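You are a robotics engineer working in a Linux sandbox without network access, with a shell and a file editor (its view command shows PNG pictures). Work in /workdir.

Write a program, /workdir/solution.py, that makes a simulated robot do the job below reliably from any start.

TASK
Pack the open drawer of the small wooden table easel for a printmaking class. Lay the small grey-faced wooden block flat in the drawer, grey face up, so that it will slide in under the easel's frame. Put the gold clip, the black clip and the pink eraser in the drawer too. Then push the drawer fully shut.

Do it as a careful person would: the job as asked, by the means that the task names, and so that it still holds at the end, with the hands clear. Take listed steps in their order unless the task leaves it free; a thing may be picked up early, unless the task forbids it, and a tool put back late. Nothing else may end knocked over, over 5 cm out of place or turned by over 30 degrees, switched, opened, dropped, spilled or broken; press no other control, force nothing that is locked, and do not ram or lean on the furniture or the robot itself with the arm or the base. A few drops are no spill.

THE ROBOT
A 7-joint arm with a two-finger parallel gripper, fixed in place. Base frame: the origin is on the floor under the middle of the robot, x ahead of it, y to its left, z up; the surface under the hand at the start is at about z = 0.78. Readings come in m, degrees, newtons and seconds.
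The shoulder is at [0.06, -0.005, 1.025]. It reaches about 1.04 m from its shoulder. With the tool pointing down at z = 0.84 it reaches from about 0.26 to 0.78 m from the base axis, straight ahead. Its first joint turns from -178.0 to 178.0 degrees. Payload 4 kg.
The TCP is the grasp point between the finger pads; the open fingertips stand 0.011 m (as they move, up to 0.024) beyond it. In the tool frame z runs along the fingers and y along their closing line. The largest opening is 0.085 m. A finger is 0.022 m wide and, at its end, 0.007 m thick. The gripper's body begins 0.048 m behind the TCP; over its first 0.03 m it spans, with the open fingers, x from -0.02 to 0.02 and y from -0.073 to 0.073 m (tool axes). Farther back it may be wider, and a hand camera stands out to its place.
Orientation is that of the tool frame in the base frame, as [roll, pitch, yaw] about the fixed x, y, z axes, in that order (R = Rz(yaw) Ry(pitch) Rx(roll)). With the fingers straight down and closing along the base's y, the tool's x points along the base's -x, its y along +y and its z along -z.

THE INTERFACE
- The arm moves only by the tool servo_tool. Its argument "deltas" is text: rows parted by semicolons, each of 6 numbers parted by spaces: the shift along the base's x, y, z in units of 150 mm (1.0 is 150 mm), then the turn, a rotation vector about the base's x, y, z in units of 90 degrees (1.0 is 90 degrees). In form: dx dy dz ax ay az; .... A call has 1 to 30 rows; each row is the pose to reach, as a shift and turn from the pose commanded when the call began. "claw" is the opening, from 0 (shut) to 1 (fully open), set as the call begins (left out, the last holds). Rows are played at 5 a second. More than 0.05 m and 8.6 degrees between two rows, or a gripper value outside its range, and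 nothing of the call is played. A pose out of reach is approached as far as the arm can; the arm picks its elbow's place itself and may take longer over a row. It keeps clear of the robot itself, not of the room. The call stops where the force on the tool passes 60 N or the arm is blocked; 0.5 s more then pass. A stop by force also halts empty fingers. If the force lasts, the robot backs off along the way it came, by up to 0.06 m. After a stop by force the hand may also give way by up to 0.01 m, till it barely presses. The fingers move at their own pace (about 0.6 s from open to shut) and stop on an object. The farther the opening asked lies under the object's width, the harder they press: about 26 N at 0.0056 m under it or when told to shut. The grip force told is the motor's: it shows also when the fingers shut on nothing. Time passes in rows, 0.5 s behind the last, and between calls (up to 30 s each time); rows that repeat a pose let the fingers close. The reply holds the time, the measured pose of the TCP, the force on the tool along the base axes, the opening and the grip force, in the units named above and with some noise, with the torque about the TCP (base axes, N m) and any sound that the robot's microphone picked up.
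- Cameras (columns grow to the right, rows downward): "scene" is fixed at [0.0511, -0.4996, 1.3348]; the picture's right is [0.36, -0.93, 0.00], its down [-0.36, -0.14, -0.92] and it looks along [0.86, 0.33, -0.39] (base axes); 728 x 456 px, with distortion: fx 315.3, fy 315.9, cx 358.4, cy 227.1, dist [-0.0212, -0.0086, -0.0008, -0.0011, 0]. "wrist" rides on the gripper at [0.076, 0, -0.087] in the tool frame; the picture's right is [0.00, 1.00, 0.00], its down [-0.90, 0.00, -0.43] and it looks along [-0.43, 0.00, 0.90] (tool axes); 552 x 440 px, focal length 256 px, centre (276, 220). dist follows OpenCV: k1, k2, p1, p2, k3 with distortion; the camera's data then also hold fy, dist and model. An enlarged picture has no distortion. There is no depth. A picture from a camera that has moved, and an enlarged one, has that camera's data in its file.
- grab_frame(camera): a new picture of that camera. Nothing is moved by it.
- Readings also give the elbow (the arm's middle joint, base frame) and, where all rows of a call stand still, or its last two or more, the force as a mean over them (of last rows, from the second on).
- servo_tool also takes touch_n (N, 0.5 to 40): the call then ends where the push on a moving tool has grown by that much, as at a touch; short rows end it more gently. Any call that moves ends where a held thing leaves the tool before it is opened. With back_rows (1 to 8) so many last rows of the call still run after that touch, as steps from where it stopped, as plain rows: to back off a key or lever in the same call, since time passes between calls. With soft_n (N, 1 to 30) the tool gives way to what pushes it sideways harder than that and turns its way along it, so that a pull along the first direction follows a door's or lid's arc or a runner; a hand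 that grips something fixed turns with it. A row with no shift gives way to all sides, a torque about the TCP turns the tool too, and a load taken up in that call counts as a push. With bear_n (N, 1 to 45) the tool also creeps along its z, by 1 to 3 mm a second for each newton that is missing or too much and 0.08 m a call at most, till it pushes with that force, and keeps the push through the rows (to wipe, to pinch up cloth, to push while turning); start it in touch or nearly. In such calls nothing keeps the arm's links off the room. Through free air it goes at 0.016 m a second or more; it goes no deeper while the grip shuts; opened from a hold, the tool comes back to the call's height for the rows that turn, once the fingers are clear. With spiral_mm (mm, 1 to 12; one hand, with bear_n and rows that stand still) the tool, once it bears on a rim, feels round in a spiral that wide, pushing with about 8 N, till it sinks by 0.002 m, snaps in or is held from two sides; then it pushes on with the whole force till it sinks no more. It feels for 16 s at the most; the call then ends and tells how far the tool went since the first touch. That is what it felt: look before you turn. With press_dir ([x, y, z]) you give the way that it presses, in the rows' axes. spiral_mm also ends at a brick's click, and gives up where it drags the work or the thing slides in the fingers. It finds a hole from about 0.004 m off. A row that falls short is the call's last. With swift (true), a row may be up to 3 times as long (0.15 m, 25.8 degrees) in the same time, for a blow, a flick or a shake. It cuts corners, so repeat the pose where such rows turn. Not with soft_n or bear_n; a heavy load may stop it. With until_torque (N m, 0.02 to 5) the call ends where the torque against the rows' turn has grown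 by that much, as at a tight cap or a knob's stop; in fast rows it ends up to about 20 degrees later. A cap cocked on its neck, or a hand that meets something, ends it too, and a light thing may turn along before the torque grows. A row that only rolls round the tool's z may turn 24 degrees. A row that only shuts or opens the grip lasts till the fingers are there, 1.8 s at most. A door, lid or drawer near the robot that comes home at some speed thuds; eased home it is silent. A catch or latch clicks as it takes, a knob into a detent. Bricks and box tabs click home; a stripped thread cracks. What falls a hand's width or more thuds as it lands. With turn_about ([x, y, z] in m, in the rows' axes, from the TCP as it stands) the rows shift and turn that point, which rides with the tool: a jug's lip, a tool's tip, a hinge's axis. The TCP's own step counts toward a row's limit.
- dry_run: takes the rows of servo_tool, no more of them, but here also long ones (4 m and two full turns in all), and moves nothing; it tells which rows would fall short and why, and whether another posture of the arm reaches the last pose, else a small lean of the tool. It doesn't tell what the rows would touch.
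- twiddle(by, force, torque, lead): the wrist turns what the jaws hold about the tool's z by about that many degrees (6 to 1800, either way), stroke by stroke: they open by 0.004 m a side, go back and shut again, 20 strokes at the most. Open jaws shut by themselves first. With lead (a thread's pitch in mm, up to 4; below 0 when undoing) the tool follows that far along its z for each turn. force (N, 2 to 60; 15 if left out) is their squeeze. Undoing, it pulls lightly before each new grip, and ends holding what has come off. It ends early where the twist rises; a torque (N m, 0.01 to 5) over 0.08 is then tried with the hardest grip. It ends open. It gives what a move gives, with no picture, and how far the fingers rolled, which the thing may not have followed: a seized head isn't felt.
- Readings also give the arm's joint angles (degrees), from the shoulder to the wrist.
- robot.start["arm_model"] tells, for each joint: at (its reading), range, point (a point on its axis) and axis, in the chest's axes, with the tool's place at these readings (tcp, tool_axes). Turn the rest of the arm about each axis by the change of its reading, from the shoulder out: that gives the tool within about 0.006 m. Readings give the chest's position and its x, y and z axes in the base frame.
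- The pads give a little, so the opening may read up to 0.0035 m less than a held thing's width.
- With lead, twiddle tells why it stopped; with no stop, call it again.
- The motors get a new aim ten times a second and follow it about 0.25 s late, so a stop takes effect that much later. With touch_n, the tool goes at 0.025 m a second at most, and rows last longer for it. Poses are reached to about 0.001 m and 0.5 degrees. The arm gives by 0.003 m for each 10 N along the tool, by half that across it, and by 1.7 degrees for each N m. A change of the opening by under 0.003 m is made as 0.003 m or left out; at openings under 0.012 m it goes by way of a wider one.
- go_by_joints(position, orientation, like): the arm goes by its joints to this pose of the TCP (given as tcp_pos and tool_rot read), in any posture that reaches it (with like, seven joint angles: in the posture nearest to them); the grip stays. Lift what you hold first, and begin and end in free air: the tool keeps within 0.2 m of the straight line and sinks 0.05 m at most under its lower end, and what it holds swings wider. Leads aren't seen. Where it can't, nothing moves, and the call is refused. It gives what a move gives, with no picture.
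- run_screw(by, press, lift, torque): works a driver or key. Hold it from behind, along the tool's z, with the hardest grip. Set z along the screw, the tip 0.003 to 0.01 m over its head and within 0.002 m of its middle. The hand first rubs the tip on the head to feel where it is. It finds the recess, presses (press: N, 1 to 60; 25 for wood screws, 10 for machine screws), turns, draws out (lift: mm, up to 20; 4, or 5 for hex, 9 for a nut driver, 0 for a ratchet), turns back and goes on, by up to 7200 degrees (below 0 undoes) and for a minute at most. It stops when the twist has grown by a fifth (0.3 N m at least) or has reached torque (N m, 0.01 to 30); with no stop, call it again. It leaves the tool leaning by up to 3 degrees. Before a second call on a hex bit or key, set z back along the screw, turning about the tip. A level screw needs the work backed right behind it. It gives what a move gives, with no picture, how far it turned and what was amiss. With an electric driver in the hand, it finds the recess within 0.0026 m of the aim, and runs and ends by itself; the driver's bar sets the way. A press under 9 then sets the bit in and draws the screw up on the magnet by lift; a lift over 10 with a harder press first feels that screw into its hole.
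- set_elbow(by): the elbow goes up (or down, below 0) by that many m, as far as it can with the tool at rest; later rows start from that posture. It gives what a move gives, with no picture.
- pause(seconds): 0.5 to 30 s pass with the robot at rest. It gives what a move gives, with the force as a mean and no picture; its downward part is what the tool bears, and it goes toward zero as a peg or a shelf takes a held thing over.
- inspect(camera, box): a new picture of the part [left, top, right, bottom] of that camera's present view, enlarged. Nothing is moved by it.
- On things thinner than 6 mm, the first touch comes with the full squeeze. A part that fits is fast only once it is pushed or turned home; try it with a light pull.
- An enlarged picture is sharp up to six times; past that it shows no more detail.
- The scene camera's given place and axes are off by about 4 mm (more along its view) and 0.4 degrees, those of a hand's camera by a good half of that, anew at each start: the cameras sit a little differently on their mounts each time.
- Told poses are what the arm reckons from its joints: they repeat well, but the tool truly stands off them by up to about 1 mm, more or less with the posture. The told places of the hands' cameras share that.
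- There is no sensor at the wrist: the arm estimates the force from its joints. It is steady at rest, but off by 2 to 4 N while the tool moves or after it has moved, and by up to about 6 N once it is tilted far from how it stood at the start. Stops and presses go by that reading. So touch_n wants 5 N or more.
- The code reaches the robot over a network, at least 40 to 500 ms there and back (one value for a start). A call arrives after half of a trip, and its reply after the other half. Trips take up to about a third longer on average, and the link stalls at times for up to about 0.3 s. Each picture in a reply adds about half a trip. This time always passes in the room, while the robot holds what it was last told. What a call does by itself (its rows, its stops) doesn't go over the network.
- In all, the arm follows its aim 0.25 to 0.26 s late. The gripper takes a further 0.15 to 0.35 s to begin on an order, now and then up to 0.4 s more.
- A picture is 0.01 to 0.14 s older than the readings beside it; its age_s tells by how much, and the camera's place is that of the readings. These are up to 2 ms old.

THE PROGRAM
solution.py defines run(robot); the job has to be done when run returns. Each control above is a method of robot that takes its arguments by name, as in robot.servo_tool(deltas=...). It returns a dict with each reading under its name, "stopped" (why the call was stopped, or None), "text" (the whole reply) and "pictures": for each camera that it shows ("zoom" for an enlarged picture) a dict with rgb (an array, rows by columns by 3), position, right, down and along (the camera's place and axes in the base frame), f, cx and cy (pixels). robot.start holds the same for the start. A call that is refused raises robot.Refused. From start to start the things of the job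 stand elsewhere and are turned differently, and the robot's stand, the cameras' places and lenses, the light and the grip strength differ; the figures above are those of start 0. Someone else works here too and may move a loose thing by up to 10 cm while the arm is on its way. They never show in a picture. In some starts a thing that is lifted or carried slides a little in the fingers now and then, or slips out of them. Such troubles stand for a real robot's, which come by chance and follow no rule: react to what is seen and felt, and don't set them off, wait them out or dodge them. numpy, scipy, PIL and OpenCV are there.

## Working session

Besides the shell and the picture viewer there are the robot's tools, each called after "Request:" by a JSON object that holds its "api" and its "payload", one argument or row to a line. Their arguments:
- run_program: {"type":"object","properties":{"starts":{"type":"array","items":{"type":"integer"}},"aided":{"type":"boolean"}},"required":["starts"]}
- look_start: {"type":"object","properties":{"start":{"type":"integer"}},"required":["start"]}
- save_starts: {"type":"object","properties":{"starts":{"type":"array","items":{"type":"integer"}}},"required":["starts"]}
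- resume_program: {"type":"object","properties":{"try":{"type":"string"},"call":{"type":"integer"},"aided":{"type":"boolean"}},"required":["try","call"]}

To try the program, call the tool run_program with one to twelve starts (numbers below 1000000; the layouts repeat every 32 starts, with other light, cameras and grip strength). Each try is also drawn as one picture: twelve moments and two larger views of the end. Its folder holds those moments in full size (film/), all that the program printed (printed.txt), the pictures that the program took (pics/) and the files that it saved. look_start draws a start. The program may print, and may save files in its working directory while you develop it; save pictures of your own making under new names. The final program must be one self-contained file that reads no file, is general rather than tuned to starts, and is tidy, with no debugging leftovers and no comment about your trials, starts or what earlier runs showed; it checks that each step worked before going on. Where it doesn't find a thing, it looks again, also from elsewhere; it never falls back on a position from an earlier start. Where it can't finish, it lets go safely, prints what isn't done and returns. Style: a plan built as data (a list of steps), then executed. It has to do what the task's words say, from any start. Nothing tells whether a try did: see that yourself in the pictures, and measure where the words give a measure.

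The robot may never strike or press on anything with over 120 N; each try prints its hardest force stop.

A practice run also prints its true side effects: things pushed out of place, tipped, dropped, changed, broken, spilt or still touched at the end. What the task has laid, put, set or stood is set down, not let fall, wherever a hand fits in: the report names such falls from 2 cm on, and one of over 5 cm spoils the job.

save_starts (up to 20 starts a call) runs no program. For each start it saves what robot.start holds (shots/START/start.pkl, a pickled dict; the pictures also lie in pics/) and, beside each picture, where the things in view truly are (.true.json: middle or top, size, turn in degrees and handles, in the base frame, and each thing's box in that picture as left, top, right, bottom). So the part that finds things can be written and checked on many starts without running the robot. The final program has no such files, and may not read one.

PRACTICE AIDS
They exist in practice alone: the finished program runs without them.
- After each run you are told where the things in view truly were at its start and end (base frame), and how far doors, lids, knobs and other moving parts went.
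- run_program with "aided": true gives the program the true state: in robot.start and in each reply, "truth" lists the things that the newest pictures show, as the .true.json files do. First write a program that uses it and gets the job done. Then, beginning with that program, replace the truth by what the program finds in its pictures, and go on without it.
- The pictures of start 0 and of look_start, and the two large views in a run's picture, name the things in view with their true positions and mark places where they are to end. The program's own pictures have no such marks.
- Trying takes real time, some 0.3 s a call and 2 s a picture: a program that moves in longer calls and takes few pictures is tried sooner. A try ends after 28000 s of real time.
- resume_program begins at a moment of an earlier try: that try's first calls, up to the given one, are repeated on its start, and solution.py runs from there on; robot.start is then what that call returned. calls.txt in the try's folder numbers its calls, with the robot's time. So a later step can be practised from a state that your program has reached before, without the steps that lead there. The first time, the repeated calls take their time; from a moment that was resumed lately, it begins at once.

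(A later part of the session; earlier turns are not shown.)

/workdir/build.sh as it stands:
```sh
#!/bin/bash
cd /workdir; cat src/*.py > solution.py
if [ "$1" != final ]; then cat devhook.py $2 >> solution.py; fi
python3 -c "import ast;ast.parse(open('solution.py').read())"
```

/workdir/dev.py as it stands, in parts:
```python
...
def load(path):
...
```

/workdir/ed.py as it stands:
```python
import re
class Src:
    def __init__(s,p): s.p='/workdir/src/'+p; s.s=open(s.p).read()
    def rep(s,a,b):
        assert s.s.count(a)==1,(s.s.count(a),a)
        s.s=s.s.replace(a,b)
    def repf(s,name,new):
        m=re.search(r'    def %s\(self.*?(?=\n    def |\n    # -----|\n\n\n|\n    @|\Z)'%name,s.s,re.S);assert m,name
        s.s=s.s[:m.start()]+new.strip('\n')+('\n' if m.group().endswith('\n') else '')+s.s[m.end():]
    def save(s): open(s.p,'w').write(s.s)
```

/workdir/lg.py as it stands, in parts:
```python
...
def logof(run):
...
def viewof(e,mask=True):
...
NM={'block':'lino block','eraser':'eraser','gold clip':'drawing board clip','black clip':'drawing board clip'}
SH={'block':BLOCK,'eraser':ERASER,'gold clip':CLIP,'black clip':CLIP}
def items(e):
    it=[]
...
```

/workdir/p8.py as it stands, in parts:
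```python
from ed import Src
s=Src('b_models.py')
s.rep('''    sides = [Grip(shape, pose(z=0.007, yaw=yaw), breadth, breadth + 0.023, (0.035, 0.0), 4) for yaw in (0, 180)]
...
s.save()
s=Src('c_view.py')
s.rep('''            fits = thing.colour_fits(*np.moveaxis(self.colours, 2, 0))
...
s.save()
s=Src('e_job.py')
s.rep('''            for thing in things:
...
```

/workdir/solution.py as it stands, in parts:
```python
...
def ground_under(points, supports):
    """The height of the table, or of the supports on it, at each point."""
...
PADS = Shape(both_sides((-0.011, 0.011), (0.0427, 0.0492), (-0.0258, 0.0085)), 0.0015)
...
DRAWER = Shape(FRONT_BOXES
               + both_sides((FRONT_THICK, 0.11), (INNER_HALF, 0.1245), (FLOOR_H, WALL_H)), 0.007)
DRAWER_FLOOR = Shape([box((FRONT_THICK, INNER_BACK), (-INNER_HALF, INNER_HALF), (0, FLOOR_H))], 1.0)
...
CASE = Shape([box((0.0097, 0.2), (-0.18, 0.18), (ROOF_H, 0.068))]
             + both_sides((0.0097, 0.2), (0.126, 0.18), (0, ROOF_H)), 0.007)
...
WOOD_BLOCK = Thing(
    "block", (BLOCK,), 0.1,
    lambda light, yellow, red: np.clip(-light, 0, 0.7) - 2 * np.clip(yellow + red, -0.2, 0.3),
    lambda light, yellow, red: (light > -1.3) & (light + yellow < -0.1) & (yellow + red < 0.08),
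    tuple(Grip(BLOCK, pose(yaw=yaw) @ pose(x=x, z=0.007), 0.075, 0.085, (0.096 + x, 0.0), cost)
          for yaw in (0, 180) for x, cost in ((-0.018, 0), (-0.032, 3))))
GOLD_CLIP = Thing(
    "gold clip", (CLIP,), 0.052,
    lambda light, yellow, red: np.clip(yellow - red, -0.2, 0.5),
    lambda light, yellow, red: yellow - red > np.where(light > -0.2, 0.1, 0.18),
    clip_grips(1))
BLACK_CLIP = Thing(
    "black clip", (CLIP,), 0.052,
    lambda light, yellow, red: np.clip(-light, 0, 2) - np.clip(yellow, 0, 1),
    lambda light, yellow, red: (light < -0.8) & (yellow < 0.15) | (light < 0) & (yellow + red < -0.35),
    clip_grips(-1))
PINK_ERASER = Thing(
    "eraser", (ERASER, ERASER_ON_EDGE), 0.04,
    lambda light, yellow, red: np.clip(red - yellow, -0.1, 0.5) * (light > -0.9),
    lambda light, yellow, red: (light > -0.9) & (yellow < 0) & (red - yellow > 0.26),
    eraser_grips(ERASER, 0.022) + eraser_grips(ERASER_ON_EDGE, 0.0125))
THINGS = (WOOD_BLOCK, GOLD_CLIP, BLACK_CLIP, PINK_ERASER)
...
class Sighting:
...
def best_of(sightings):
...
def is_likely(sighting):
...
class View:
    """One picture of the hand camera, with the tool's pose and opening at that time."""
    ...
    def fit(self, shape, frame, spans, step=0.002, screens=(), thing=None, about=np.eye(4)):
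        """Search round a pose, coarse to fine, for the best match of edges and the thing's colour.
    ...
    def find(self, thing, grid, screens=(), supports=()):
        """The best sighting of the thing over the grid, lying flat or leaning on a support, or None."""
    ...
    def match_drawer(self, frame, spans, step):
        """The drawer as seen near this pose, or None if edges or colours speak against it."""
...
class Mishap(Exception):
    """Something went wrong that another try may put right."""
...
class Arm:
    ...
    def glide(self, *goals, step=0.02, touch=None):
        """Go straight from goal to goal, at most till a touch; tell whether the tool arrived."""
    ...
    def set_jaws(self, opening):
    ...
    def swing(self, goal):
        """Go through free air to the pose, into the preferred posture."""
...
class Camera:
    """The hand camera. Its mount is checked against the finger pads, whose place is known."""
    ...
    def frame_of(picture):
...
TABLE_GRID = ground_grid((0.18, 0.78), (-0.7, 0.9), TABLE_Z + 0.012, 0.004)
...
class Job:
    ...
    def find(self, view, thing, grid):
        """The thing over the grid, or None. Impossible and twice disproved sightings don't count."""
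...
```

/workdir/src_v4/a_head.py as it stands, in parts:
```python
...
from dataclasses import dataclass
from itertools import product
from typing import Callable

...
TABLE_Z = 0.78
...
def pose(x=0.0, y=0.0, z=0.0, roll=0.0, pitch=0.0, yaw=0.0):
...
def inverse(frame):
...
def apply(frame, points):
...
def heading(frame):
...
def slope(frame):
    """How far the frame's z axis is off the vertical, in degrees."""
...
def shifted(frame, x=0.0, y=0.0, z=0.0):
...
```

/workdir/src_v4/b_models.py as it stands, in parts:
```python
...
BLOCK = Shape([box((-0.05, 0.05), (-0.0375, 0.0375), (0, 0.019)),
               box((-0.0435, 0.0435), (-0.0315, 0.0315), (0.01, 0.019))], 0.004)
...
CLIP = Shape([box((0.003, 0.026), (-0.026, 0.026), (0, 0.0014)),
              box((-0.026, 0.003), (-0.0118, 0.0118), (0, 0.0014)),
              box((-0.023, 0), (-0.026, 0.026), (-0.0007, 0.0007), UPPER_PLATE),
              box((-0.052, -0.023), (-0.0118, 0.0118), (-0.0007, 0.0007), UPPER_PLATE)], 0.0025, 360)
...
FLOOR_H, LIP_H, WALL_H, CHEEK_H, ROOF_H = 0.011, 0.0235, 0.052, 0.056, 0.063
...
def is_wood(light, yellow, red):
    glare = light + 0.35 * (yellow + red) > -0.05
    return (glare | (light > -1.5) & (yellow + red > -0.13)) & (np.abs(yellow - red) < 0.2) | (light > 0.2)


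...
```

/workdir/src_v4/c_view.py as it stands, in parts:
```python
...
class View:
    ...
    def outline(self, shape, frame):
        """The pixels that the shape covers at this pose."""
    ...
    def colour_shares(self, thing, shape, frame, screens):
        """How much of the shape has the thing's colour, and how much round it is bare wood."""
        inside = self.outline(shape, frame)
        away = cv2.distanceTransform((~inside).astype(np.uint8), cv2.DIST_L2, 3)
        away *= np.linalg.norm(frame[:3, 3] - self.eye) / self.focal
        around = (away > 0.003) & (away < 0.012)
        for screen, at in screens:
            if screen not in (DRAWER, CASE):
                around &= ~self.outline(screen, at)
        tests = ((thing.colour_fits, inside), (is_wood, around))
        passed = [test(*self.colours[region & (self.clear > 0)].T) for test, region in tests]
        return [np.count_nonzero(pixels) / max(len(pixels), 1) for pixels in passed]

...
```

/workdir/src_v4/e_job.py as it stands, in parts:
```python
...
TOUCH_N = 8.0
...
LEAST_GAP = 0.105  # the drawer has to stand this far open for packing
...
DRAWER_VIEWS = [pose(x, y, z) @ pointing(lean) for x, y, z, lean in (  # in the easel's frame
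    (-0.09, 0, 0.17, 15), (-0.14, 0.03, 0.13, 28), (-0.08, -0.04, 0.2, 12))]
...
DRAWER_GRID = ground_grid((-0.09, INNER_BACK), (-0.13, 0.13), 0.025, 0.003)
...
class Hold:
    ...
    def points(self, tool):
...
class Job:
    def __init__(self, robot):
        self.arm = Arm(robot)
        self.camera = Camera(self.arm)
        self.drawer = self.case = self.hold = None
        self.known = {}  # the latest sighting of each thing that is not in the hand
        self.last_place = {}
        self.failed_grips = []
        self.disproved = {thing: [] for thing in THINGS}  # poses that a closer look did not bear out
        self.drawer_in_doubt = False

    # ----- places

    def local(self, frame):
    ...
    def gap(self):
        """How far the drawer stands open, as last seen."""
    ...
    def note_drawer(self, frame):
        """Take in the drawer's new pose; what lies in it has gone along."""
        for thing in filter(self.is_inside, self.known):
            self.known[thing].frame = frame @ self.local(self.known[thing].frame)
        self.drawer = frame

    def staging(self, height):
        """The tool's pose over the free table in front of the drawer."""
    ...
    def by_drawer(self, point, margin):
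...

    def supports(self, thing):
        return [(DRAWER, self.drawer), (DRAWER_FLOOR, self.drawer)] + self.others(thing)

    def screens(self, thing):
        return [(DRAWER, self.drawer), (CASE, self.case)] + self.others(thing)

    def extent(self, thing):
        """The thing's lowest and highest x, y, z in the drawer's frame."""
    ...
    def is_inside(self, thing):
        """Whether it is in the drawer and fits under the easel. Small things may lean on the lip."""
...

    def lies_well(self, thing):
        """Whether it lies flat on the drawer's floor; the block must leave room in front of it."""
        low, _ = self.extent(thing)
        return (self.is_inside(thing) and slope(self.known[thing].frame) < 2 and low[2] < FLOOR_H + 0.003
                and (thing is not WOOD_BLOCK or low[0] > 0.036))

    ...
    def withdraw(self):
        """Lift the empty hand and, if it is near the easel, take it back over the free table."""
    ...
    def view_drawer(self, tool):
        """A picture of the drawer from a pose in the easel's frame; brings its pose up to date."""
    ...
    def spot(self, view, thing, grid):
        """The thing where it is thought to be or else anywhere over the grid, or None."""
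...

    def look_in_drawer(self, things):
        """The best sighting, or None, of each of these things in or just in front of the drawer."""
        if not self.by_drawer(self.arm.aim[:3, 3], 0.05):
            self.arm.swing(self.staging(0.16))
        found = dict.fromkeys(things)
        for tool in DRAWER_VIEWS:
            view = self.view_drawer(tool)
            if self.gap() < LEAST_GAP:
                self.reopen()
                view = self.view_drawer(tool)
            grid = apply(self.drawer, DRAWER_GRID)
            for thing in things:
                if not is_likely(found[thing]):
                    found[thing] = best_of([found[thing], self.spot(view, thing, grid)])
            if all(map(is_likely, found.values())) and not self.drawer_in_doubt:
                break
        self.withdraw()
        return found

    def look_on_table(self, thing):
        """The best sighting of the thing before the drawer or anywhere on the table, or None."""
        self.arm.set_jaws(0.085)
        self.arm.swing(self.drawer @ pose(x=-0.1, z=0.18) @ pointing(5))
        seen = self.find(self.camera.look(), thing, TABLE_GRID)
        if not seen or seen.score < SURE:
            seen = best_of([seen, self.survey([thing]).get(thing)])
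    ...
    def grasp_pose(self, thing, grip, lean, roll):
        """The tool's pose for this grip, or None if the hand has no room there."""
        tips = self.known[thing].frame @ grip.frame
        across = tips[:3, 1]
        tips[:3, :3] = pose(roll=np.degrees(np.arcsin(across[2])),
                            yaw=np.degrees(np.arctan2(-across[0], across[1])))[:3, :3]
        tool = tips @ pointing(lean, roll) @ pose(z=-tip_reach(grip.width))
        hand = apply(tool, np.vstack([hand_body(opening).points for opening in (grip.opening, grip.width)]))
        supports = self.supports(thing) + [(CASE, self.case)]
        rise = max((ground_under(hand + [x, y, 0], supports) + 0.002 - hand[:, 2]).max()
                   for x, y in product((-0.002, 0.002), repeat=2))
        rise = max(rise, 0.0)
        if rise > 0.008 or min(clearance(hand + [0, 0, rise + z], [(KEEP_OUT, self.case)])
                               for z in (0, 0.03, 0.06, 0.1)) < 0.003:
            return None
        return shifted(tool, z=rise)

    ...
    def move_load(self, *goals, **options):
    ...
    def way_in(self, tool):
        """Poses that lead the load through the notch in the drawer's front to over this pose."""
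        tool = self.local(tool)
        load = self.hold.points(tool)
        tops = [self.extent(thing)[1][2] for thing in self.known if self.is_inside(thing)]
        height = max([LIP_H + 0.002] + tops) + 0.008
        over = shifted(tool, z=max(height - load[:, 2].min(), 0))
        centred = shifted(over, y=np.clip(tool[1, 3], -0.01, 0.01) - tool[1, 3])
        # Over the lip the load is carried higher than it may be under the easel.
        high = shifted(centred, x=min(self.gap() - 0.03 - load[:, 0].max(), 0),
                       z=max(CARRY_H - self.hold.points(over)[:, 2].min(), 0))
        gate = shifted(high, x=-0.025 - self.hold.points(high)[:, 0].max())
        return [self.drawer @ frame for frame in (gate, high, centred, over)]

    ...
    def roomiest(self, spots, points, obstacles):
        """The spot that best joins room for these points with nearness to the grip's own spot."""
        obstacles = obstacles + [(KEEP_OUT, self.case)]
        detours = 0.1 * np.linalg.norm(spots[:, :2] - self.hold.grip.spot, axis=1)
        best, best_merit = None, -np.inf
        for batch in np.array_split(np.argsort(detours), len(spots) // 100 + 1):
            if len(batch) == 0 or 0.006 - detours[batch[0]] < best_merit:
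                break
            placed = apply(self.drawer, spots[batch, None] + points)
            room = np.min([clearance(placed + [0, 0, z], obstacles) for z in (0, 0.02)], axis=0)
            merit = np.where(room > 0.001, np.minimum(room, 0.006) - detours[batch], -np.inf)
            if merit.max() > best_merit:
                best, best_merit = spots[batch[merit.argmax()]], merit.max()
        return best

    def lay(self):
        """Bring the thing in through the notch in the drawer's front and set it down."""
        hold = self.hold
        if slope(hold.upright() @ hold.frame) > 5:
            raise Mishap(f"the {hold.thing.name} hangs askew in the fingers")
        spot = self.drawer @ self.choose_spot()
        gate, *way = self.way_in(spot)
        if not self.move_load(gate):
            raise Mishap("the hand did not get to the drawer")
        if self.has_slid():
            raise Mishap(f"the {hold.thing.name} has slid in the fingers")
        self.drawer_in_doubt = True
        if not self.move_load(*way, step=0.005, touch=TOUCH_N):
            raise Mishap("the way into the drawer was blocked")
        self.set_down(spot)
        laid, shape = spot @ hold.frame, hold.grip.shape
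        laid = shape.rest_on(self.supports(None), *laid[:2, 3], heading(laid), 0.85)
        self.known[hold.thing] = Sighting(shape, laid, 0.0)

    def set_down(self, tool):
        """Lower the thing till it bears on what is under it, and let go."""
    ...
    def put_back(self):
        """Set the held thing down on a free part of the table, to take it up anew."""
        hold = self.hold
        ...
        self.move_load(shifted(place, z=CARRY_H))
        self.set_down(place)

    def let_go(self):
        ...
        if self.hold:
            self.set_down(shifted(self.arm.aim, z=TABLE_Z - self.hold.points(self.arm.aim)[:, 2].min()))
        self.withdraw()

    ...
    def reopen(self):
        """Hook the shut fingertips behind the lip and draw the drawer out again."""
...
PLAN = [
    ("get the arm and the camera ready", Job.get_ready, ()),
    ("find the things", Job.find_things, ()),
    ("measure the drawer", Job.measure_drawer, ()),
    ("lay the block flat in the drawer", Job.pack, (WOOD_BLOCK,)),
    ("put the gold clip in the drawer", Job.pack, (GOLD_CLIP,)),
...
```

```bash
cd /workdir && python3 - <<'EOF'
from ed import Src
a=Src('a_head.py'); a.rep("from itertools import product\n","from itertools import product, takewhile\n"); a.save()
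s=Src('e_job.py')
s.repf('supports','''
    def supports(self, thing):
        """What the thing may lie on: the drawer and the things that were put down before it."""
        earlier = map(self.known.get, takewhile(lambda other: other is not thing, self.known))
        return [(DRAWER, self.drawer), (DRAWER_FLOOR, self.drawer)] + [
            (seen.shape, seen.frame) for seen in earlier]
''')
s.rep("supports = self.supports(thing) + [(CASE, self.case)]\n        rise = max((ground_under(hand + [x, y, 0], supports)",
      "ground = self.screens(thing) + [(DRAWER_FLOOR, self.drawer)]\n        rise = max((ground_under(hand + [x, y, 0], ground)")
s.rep("self.known = {}  # the latest sighting of each thing that is not in the hand",
      "self.known = {}  # the latest sighting of each thing not in the hand, in the order of putting down")
s.rep('''        for thing in filter(self.is_inside, self.known):
            self.known[thing].frame''','''        for thing in self.packed():
            self.known[thing].frame''')
s.rep("tops = [self.extent(thing)[1][2] for thing in self.known if self.is_inside(thing)]","tops = [self.extent(thing)[1][2] for thing in self.packed()]")
s.rep('''    def lies_well(self, thing):''','''    def packed(self):
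        return list(filter(self.is_inside, self.known))

    def lies_well(self, thing):''')
s.repf('look_in_drawer','''
    def look_in_drawer(self, things):
        """The best sighting, or None, of each of these things in or just in front of the drawer.

        What is packed already may have been moved, so its place is brought up to date as well.
        """
        if not self.by_drawer(self.arm.aim[:3, 3], 0.05):
            self.arm.swing(self.staging(0.16))
        found = dict.fromkeys([*self.packed(), *things])
        for tool in DRAWER_VIEWS:
            view = self.view_drawer(tool)
            if self.gap() < LEAST_GAP:
                self.reopen()
                view = self.view_drawer(tool)
            grid = apply(self.drawer, DRAWER_GRID)
            for thing in found:
                if not is_likely(found[thing]):
                    found[thing] = best_of([found[thing], self.spot(view, thing, grid)])
                if is_likely(found[thing]):
                    self.known[thing] = found[thing]
            if all(map(is_likely, found.values())) and not self.drawer_in_doubt:
                break
        self.withdraw()
        return {thing: found[thing] for thing in things}
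''')
s.rep('''        self.set_down(spot)
''','''        self.lower(spot)
        if self.arm.tool[2, 3] > spot[2, 3] + 0.008:
            raise Mishap(f"something lies where the {hold.thing.name} is to go")
        self.release()
''')
s.repf('set_down','''
    def lower(self, tool):
        """Lower the thing to this pose, or till it bears on what is under it."""
        self.move_load(shifted(tool, z=-0.001), step=0.003, touch=TOUCH_N)

    def release(self):
        self.arm.set_jaws(self.hold.release_opening)
        self.hold = None
        self.arm.glide(shifted(self.arm.aim, z=0.03), step=0.01)
''')
s.rep("        self.set_down(place)\n","        self.lower(place)\n        self.release()\n")
s.rep("            self.set_down(shifted(self.arm.aim, z=TABLE_Z - self.hold.points(self.arm.aim)[:, 2].min()))\n",
      "            self.lower(shifted(self.arm.aim, z=TABLE_Z - self.hold.points(self.arm.aim)[:, 2].min()))\n            self.release()\n")
s.save()
EOF
./build.sh final; grep -n "set_down" solution.py
cat > r21.py <<'EOF'
import json, numpy as np, cv2, sys, time
import solution as S
from solution import *
np.set_printoptions(precision=4,suppress=True)
D=sys.argv[1] if len(sys.argv)>1 else 'runs/021_start21'
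def pic(i):
    d=json.load(open(f'{D}/pics/{i:03d}_wrist.json')); d['rgb']=cv2.imread(f'{D}/pics/{i:03d}_wrist.png')[...,::-1]; return d
p0=pic(0)
# tool from camera: nominal
def cam2tool():
    c=np.eye(4); c[:3,3]=[0.076,0,-0.087]; a=np.radians(25.5); c[:3,:3]=np.array([[0,1,0],[-np.cos(a),0,-np.sin(a)],[-np.sin(a),0,np.cos(a)]]).T; return inverse(c)
T=cam2tool()
def view(i,op,err=np.zeros(3)):
    p=pic(i); return View(p,Camera.frame_of(p)@T,op,err)
v=view(4,None); pads,sc,_=v.fit(PADS,v.tool,(0.006,0.006,0.008,0,0,0)); err=-(inverse(v.tool)@pads)[:3,3]; print(err,sc)
j=Job.__new__(Job); j.known={}; j.disproved={t:[] for t in THINGS}
v=view(83,.081,err); d=v.match_drawer(pose(0.715,-0.015,TABLE_Z),(0.03,0.012,0,0,0,2),0.002); j.drawer=d.frame; j.case=d.frame@pose(x=0.11); print(d.frame[:3,3],d.score)
grid=apply(j.drawer,DRAWER_GRID)
P=lambda s: s and (j.local(s.frame)[:3,3],round(heading(s.frame)),round(slope(s.frame)),round(s.score,2))
blk=j.spot(v,WOOD_BLOCK,grid); print('block',P(blk))
def trial(name,ids,op,known):
    j.known={t:Sighting(t.shapes[0],f.copy(),0) for t,f in known}
    print(name)
    for i in ids:
        v=view(i,op,err)
        for t in list(j.known):
            t0=time.time(); s=j.spot(v,t,grid); print('  ',i,t.name,P(s),'%.1fs'%(time.time()-t0))
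            if is_likely(s): j.known[t]=s
gold=pose(0.769,0.056,.791,yaw=180); black=pose(0.770,-0.088,.791,yaw=180); er=pose(0.747,-0.015,.791,yaw=90)
trial('after gold',[112],.03,[(WOOD_BLOCK,blk.frame),(GOLD_CLIP,gold)])
trial('after black, stale',[139,142,144],.03,[(WOOD_BLOCK,blk.frame),(GOLD_CLIP,gold),(BLACK_CLIP,black)])
trial('after eraser, stale',[195,201,204],.056,[(WOOD_BLOCK,blk.frame),(GOLD_CLIP,gold),(BLACK_CLIP,black),(PINK_ERASER,er)])
EOF
python3 r21.py
```

```text
[-0.0027  0.001   0.002 ] 0.39254096845448383
[ 0.717 -0.018  0.78 ] 0.7472694943451609
block (array([ 0.0952, -0.0005,  0.011 ]), -1, 0, np.float64(0.35))
after gold
   112 block (array([ 0.0774, -0.059 ,  0.011 ]), -1, 0, np.float64(0.18)) 0.9s
   112 gold clip (array([0.0523, 0.0714, 0.011 ]), 179, 0, np.float64(0.46)) 0.0s
after black, stale
   139 block (array([ 0.0819, -0.0594,  0.011 ]), -2, 0, np.float64(0.07)) 0.9s
   139 gold clip (array([0.0526, 0.0714, 0.011 ]), 179, 0, np.float64(0.48)) 0.0s
   139 black clip (array([ 0.0625, -0.0772,  0.011 ]), 176, 0, 0.14) 2.1s
   142 block None 1.4s
   142 gold clip (array([0.0536, 0.0719, 0.011 ]), -179, 0, np.float64(0.58)) 0.0s
   142 black clip (array([-0.0144, -0.1371,  0.0219]), 33, 42, np.float64(0.06)) 2.4s
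   144 block (array([ 0.0801, -0.0584,  0.011 ]), -1, 0, np.float64(0.1)) 0.9s
   144 gold clip (array([0.0531, 0.0718, 0.011 ]), 179, 0, np.float64(0.43)) 0.0s
   144 black clip (array([ 0.0605, -0.0731,  0.011 ]), 176, 0, np.float64(0.11)) 1.2s
after eraser, stale
   195 block (array([ 0.0787, -0.0586,  0.011 ]), -2, 0, np.float64(0.08)) 1.0s
   195 gold clip (array([0.0528, 0.0719, 0.011 ]), 180, 0, np.float64(0.51)) 0.0s
   195 black clip (array([ 0.0622, -0.0766,  0.011 ]), 176, 0, 0.13) 2.3s
   195 eraser (array([0.0358, 0.0004, 0.011 ]), 102, 0, np.float64(0.52)) 0.0s
   201 block None 1.3s
   201 gold clip (array([0.0538, 0.0721, 0.011 ]), -178, 0, np.float64(0.48)) 0.0s
   201 black clip (array([-0.0175, -0.1339,  0.0231]), 25, 43, np.float64(0.06)) 2.4s
   201 eraser (array([ 0.0309, -0.0005,  0.011 ]), 89, 0, np.float64(0.38)) 1.2s
   204 block (array([ 0.0796, -0.0589,  0.011 ]), 0, 0, np.float64(0.08)) 1.0s
   204 gold clip (array([0.0526, 0.0718, 0.011 ]), 179, 0, np.float64(0.47)) 0.0s
   204 black clip (array([ 0.0604, -0.0735,  0.011 ]), 176, 0, np.float64(0.11)) 1.7s
   204 eraser (array([0.0345, 0.002 , 0.011 ]), 98, 0, np.float64(0.45)) 0.0s
```

```bash
cd /workdir && cat >> r21.py <<'EOF'
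print('----')
ims=[]
for i,op in ((83,.081),(112,.03),(139,.03),(142,.03),(144,.03),(195,.056)):
    v=view(i,op,err); f=j.drawer@pose(0.079,-0.059,0.011,yaw=-1) if i>90 else blk.frame
    sc=[(DRAWER,j.drawer),(CASE,j.case)]
    f,e,sh=v.fit(BLOCK,f,(0.004,0.004,0,0,0,4),0.002,sc)
    print(i,'block',round(e,2),round(sh,2),np.round(v.colour_shares(WOOD_BLOCK,BLOCK,f,sc),2))
    if i>130:
        c,e,sh=v.fit(CLIP,j.drawer@pose(0.053,-0.071,0.03,yaw=177),(0.006,0.006,0,0,0,6),0.002,sc)
        print(i,'clip',j.local(c)[:3,3],round(e,2),round(sh,2),np.round(v.colour_shares(BLACK_CLIP,CLIP,c,sc+[(BLOCK,f)]),2))
        f,e,sh=v.fit(BLOCK,f,(0.004,0.004,0,0,0,4),0.002,sc+[(CLIP,c)])
        print(i,'block w clip',round(e,2),round(sh,2),np.round(v.colour_shares(WOOD_BLOCK,BLOCK,f,sc+[(CLIP,c)]),2))
    L=np.moveaxis(v.colours,2,0)
    m=np.dstack([is_wood(*L),WOOD_BLOCK.colour_fits(*L),BLACK_CLIP.colour_fits(*L)]).astype(np.uint8)*255
    ims.append(np.vstack([v.rgb[90:290,100:400],m[90:290,100:400]]))
    if i==112: print(v.colours[190,140:180:4])
cv2.imwrite('v/m.png',np.hstack(ims[:5])[...,::-1])
EOF
python3 r21.py | sed -n '/----/,$p'
```

```text
----
83 block 0.44 1.0 [0.87 0.96]
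112 block 0.44 0.9 [0.87 0.69]
[[-0.982   0.353   0.2591]
 [-1.0224  0.2523  0.2409]
 [-1.1102  0.2623  0.2629]
 [-1.3358  0.36    0.2536]
 [-1.359   0.2899  0.1847]
 [-1.5676  0.3364  0.2392]
 [-1.7789  0.3001  0.2606]
 [-1.5541  0.0327  0.2531]
 [-1.8618  0.2972  0.24  ]
 [-0.4503 -0.0043 -0.0158]]
139 block 0.35 0.9 [0.53 0.63]
139 clip [ 0.0527 -0.0717  0.03  ] 0.33 1.0 [0.98 0.37]
139 block w clip 0.43 0.71 [0.53 0.64]
142 block 0.26 0.74 [0.39 0.7 ]
142 clip [ 0.052  -0.0714  0.03  ] 0.27 0.93 [0.92 0.46]
142 block w clip 0.36 0.48 [0.4  0.72]
144 block 0.36 1.0 [0.58 0.67]
144 clip [ 0.053  -0.0717  0.03  ] 0.3 1.0 [0.98 0.38]
144 block w clip 0.43 0.81 [0.58 0.66]
195 block 0.32 0.92 [0.56 0.61]
195 clip [ 0.0527 -0.0717  0.03  ] 0.32 1.0 [0.98 0.37]
195 block w clip 0.39 0.72 [0.57 0.62]
```

View /workdir/v/m.png

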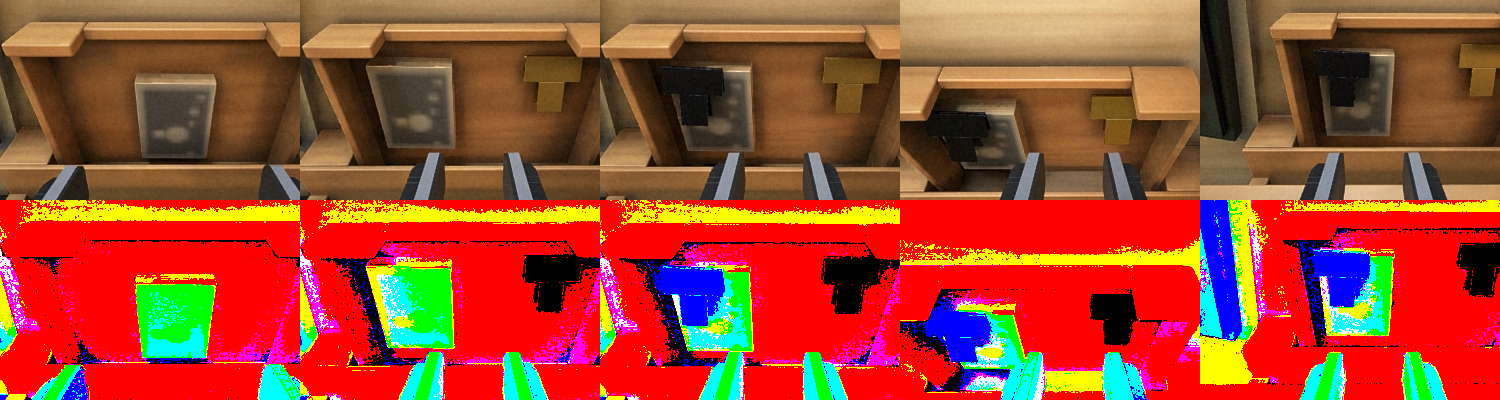

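```bash
cd /workdir && ls -t t1*.py | head -4; cat t18.py | head -50; ls runs/*/log.pkl | wc -l; nproc
```

```text
t18.py
t17.py
t16.py
t15.py
from lg import *
TH={t.name:t for t in THINGS}
import time
res={n:[] for n in TH}
for run in sorted(glob.glob('runs/01[4678]*')):
    L=logof(os.path.basename(run));n=0
    for k,e in enumerate(L):
        if e['who'] not in('view_drawer',) or e['case'] is None: continue
        D=e['drawer'];loc={nm:(inverse(D)@f)[:3,3] for nm,f in e['table'].items()}
        far=[nm for nm,p in loc.items() if p[0]<-.13 or abs(p[1])>.2]
        key=tuple(far)
        if not far or key in L[0].setdefault('seen',{}) and L[0]['seen'][key]>=2: continue
        L[0]['seen'][key]=L[0]['seen'].get(key,0)+1
        if e['cur'] not in loc: continue
        v=viewof(e)
        for nm in far:
            oth=[(SH[o],f) for o,f in e['table'].items() if o!=nm]
            r=v.find(TH[nm],apply(D,DRAWER_GRID),[(DRAWER,D),(CASE,e['case'])]+oth,[(DRAWER,D),(DRAWER_FLOOR,D)]+oth)
            res[nm].append(round(r.score,2) if r else 0)
            if r: print(run,k,nm,round(r.score,2),(inverse(D)@r.frame)[:3,3],round(slope(r.frame)),flush=True)
print({n:(len(x),sum(a>0 for a in x)) for n,x in res.items()})
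42
2
```

```bash
cd /workdir && cat lg.py && cat > t19.py <<'EOF'
# effect of counting deep brown shadow as wood: false sightings in the drawer, and on the table
from lg import *
import solution as S, sys
TH={t.name:t for t in THINGS}
old=S.is_wood
def new(light,yellow,red):
    glare = light + 0.35 * (yellow + red) > -0.05
    brown = yellow + red > np.where(light > -1.5, -0.13, 0.3)
    return (glare | brown) & (np.abs(yellow - red) < 0.2) | (light > 0.2)
res={n:[] for n in TH}
for run in sorted(glob.glob('runs/01[4678]*')):
    L=logof(os.path.basename(run));seen={}
    for k,e in enumerate(L):
        if e['who'] not in('view_drawer',) or e['case'] is None: continue
        D=e['drawer'];loc={nm:(inverse(D)@f)[:3,3] for nm,f in e['table'].items()}
        far=[nm for nm,p in loc.items() if p[0]<-.13 or abs(p[1])>.2]
        key=tuple(far)
        if not far or seen.get(key,0)>=1 or e['cur'] not in loc: continue
        seen[key]=1
        v=viewof(e)
        for nm in far:
            oth=[(SH[o],f) for o,f in e['table'].items() if o!=nm];sc=[]
            for fn in (old,new):
                S.is_wood=fn
                r=v.find(TH[nm],apply(D,DRAWER_GRID),[(DRAWER,D),(CASE,e['case'])]+oth,[(DRAWER,D),(DRAWER_FLOOR,D)]+oth)
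                sc.append(float(round(r.score,2)) if r else 0)
            res[nm].append(sc)
            if max(sc)>0.1: print(run,k,nm,sc,(inverse(D)@r.frame)[:3,3],round(slope(r.frame)),flush=True)
print({n:(len(x),np.max(x,axis=0)) for n,x in res.items() if x})
EOF
timeout 560 python3 t19.py | tail -30
```

```text
from dev import *
def logof(run):
    L=pickle.load(open(glob.glob(f'/workdir/runs/{run}*/log.pkl')[0],'rb'))
    return L
def viewof(e,mask=True):
    p=dict(e['pic']);p['rgb']=cv2.imdecode(p['rgb'],1)
    return View(p,e['tool'],e['opening'] if mask else None,e['err'])
NM={'block':'lino block','eraser':'eraser','gold clip':'drawing board clip','black clip':'drawing board clip'}
SH={'block':BLOCK,'eraser':ERASER,'gold clip':CLIP,'black clip':CLIP}
def items(e):
    it=[]
    if e['hold']: it.append((SH[e['hold'][0]],e['tool']@e['hold'][1]))
    for k,f in {**e['table'],**e['inside']}.items(): it.append((SH[k],f))
    if e['drawer'] is not None: it.append((DRAWER,e['drawer']))
    if e['case'] is not None: it.append((CASE,e['case']))
    return it
def sheet(ims,name,cols=2):
    h=max(i.shape[0] for i in ims);w=max(i.shape[1] for i in ims);rows=(len(ims)+cols-1)//cols
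    S=np.zeros((h*rows,w*cols,3),np.uint8)
    for k,i in enumerate(ims): S[k//cols*h:k//cols*h+i.shape[0],k%cols*w:k%cols*w+i.shape[1]]=i
    cv2.imwrite(f'/workdir/v/{name}.png',S[...,::-1])
def true_frame(name,o):
    if o is None or o['tilt']>1: return None
    h={'block':.0092,'eraser':.006}.get(name,.005);z=o['centre'][2]-h
    for lv in (.78,.791):
        if abs(z-lv)<.002: return pose(*o['centre'][:2],lv,yaw=o['yaw']-(90 if 'clip' in name else 0))
if __name__=='__main__':
    L=logof(sys.argv[1]);ks=[int(a) for a in sys.argv[2].split(',')];sc=float(sys.argv[3]) if len(sys.argv)>3 else 1.3
    ims=[]
    for k in ks:
        e=L[k];n=dict(L[min(k+1,len(L)-1)]);n['tool']=e['tool']
        im=draw(viewof(e),items(n) if len(sys.argv)<5 else [],sc);cv2.putText(im,f"{k} {e['who']}",(5,20),0,.6,(255,255,255),2);ims.append(im)
    sheet(ims,'s',2 if len(ims)<=4 else 3)
runs/018_start18 25 black clip [0.11, 0.11] [0.1392 0.0028 0.03  ] 0
runs/018_start18 35 black clip [0.11, 0.11] [0.1407 0.0092 0.03  ] 0
runs/018_start18 50 black clip [0.11, 0.11] [0.1405 0.0097 0.03  ] 0
runs/018_start18 60 black clip [0.11, 0.11] [0.1402 0.0054 0.03  ] 0
runs/018_start4 76 black clip [0.11, 0.11] [ 0.1384 -0.0036  0.03  ] 0
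runs/018_start9 24 black clip [0.15, 0.15] [ 0.07   -0.0135  0.03  ] 0
{'block': (5, array([0, 0])), 'gold clip': (21, array([0, 0])), 'black clip': (38, array([0.15, 0.15])), 'eraser': (47, array([0, 0]))}
```

```bash
cd /workdir && cat > t20.py <<'EOF'
from lg import *
import solution as S, sys
old=S.is_wood
def new(light,yellow,red):
    glare = light + 0.35 * (yellow + red) > -0.05
    brown = yellow + red > np.where(light > -1.5, -0.13, 0.3)
    return (glare | brown) & (np.abs(yellow - red) < 0.2) | (light > 0.2)
part=int(sys.argv[1]);n=0;worst={}
for run in sorted(glob.glob('runs/01[4-9]*/log.pkl'))[part::2]:
    L=pickle.load(open(run,'rb'))
    for k,e in [(k,e) for k,e in enumerate(L) if e['who']=='survey'][:5]:
        v=viewof(e)
        for t in THINGS:
            S.is_wood=new; r=v.find(t,TABLE_GRID); n+=1
            if not r: continue
            tr=[o['centre'] for o in e['truth'] or [] if o['name']==NM[t.name]]
            if any(np.linalg.norm(np.subtract(c[:2],r.frame[:2,3]))<0.03 for c in tr): continue
            S.is_wood=old; q=v.find(t,TABLE_GRID)
            if r.score>0.12: print(run,k,t.name,'false',round(r.score,2),'old',q and round(q.score,2),r.frame[:3,3],flush=True)
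print(n)
EOF
(OMP_NUM_THREADS=1 timeout 560 python3 t20.py 0 > o0.txt & OMP_NUM_THREADS=1 timeout 560 python3 t20.py 1 > o1.txt; wait); cat o0.txt o1.txt | tail -30
```

```text
runs/015_start35/log.pkl 2 block false 0.17 old 0.17 [0.7978 0.5885 0.78  ]
runs/016_start37/log.pkl 2 block false 0.15 old 0.15 [0.8004 0.2631 0.78  ]
runs/016_start37/log.pkl 3 black clip false 0.17 old 0.17 [0.7728 0.3617 0.78  ]
runs/018_start16/log.pkl 3 black clip false 0.14 old 0.14 [0.6995 0.3762 0.78  ]
runs/018_start16/log.pkl 5 gold clip false 0.21 old 0.21 [ 0.7539 -0.6408  0.78  ]
144
runs/014_start38/log.pkl 2 block false 0.15 old 0.15 [0.7953 0.5887 0.78  ]
runs/015_start37/log.pkl 2 block false 0.15 old 0.15 [0.8004 0.263  0.78  ]
runs/015_start37/log.pkl 3 black clip false 0.17 old 0.17 [0.7707 0.3635 0.78  ]
runs/016_start35/log.pkl 2 block false 0.16 old 0.16 [0.798  0.5885 0.78  ]
runs/016_start35/log.pkl 29 block false 0.17 old 0.17 [0.796 0.589 0.78 ]
runs/018_start18/log.pkl 1 block false 0.18 old 0.18 [ 0.7991 -0.3295  0.78  ]
runs/018_start18/log.pkl 5 gold clip false 0.18 old 0.18 [ 0.7581 -0.445   0.78  ]
runs/018_start9/log.pkl 4 black clip false 0.14 old 0.14 [0.5221 0.1005 0.78  ]
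runs/019_start12/log.pkl 3 black clip false 0.15 old 0.15 [0.7591 0.1467 0.78  ]
runs/019_start17/log.pkl 3 block false 0.13 old 0.13 [0.7905 0.1785 0.78  ]
168
```

```bash
cd /workdir && python3 - <<'EOF'
from ed import Src
b=Src('b_models.py')
b.rep('''    return (glare | (light > -1.5) & (yellow + red > -0.13)) & (np.abs(yellow - red) < 0.2) | (light > 0.2)
''','''    brown = yellow + red > np.where(light > -1.5, -0.13, 0.3)
    return (glare | brown) & (np.abs(yellow - red) < 0.2) | (light > 0.2)
''');b.save()
c=Src('c_view.py')
c.rep('''                around &= ~self.outline(screen, at)
''','''                uncovered = ~self.outline(screen, at)
                around &= uncovered
                if shape is BLOCK:  # small things may lie on it
                    inside &= uncovered
''');c.save()
s=Src('e_job.py')
s.rep('''        self.drawer_in_doubt = False

    # ----- places''','''        self.taken_spots = []  # where in the drawer something unforeseen was felt
        self.drawer_in_doubt = False

    # ----- places''')
s.rep('''        detours = 0.1 * np.linalg.norm(spots[:, :2] - self.hold.grip.spot, axis=1)
''','''        detours = 0.1 * np.linalg.norm(spots[:, :2] - self.hold.grip.spot, axis=1)
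        for taken in self.taken_spots:
            detours += 0.3 * np.maximum(0.06 - np.linalg.norm(spots[:, :2] - taken, axis=1), 0)
''')
s.rep('''            raise Mishap(f"something lies where''','''            self.taken_spots.append(self.local(spot @ hold.tips)[:2, 3])
            raise Mishap(f"something lies where''')
s.save()
EOF
./build.sh final; python3 r21.py | sed -n '1,/----/p' | sed 's/np.float64//; s/array//'
```

```text
[-0.0027  0.001   0.002 ] 0.39254096845448383
[ 0.717 -0.018  0.78 ] 0.7472694943451609
block (([ 0.0952, -0.0005,  0.011 ]), -1, 0, (0.36))
after gold
   112 block (([ 0.0774, -0.059 ,  0.011 ]), -1, 0, (0.34)) 1.1s
   112 gold clip (([0.0523, 0.0714, 0.011 ]), 179, 0, (0.49)) 0.0s
after black, stale
   139 block (([ 0.0819, -0.0594,  0.011 ]), -2, 0, (0.19)) 1.2s
   139 gold clip (([0.0526, 0.0714, 0.011 ]), 179, 0, (0.51)) 0.0s
   139 black clip (([ 0.0625, -0.0772,  0.011 ]), 176, 0, (0.13)) 2.5s
   142 block (([ 0.0805, -0.0596,  0.011 ]), -1, 0, (0.1)) 1.8s
   142 gold clip (([0.0536, 0.0719, 0.011 ]), -179, 0, (0.58)) 0.0s
   142 black clip (([ 0.0254, -0.0627,  0.0286]), -133, 35, (0.08)) 3.1s
   144 block (([ 0.0801, -0.0584,  0.011 ]), -1, 0, (0.22)) 1.2s
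   144 gold clip (([0.0531, 0.0718, 0.011 ]), 179, 0, (0.48)) 0.0s
   144 black clip (([ 0.0605, -0.0731,  0.011 ]), 176, 0, (0.18)) 1.6s
after eraser, stale
   195 block (([ 0.0787, -0.0586,  0.011 ]), -2, 0, (0.19)) 1.4s
   195 gold clip (([0.0528, 0.0719, 0.011 ]), 180, 0, (0.53)) 0.0s
   195 black clip (([ 0.0622, -0.0766,  0.011 ]), 176, 0, (0.13)) 2.8s
   195 eraser (([0.0358, 0.0004, 0.011 ]), 102, 0, (0.56)) 0.0s
   201 block None 1.8s
   201 gold clip (([0.0538, 0.0721, 0.011 ]), -178, 0, (0.5)) 0.0s
   201 black clip (([-0.0175, -0.1339,  0.0231]), 25, 43, (0.06)) 3.2s
   201 eraser (([ 0.0309, -0.0005,  0.011 ]), 89, 0, (0.38)) 1.5s
   204 block (([ 0.0796, -0.0589,  0.011 ]), 0, 0, (0.22)) 1.2s
   204 gold clip (([0.0526, 0.0718, 0.011 ]), 179, 0, (0.52)) 0.0s
   204 black clip (([ 0.0604, -0.0735,  0.011 ]), 176, 0, (0.18)) 1.9s
   204 eraser (([0.0345, 0.002 , 0.011 ]), 98, 0, (0.51)) 0.0s
----
```

```bash
cd /workdir && cat > x_d.py <<'EOF'
# provoke: packed things lie elsewhere in the drawer than the program believes
_pack2=Job.pack
def setvar(self):
    rng=_T['rng']=np.random.default_rng(int(self.known[WOOD_BLOCK].frame[0,3]*1e6)); mode=_T['mode']=int(self.known[WOOD_BLOCK].frame[0,3]*1e3)%1
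    y=rng.choice([-1,1])*rng.uniform(.02,.06); x=rng.uniform(-.03,0)
    for g in WOOD_BLOCK.grips: object.__setattr__(g,'spot',(g.spot[0]+x,y))
    _T['y']=y; print('provoked block at',round(x,3),round(y,3))
def fake(self,when):
    if (_T['y']>0)==when:
        _T['real']=self.known[WOOD_BLOCK].frame
        self.known[WOOD_BLOCK]=Sighting(BLOCK,self.drawer@pose(.114,0,FLOOR_H),.5); print('provoked stale belief')
def fake2(self):
    self.known[WOOD_BLOCK]=Sighting(BLOCK,self.drawer@pose(.114,0,FLOOR_H),.5); print('provoked stale belief')
PLAN.insert(6,('fake',fake2,()))
PLAN.insert(5,('fake',fake,(False,)))
PLAN.insert(4,('fake',fake,(True,)))
PLAN.insert(3,('var',setvar,()))
EOF
./build.sh dev x_d.py
```

```text
(no output)
```

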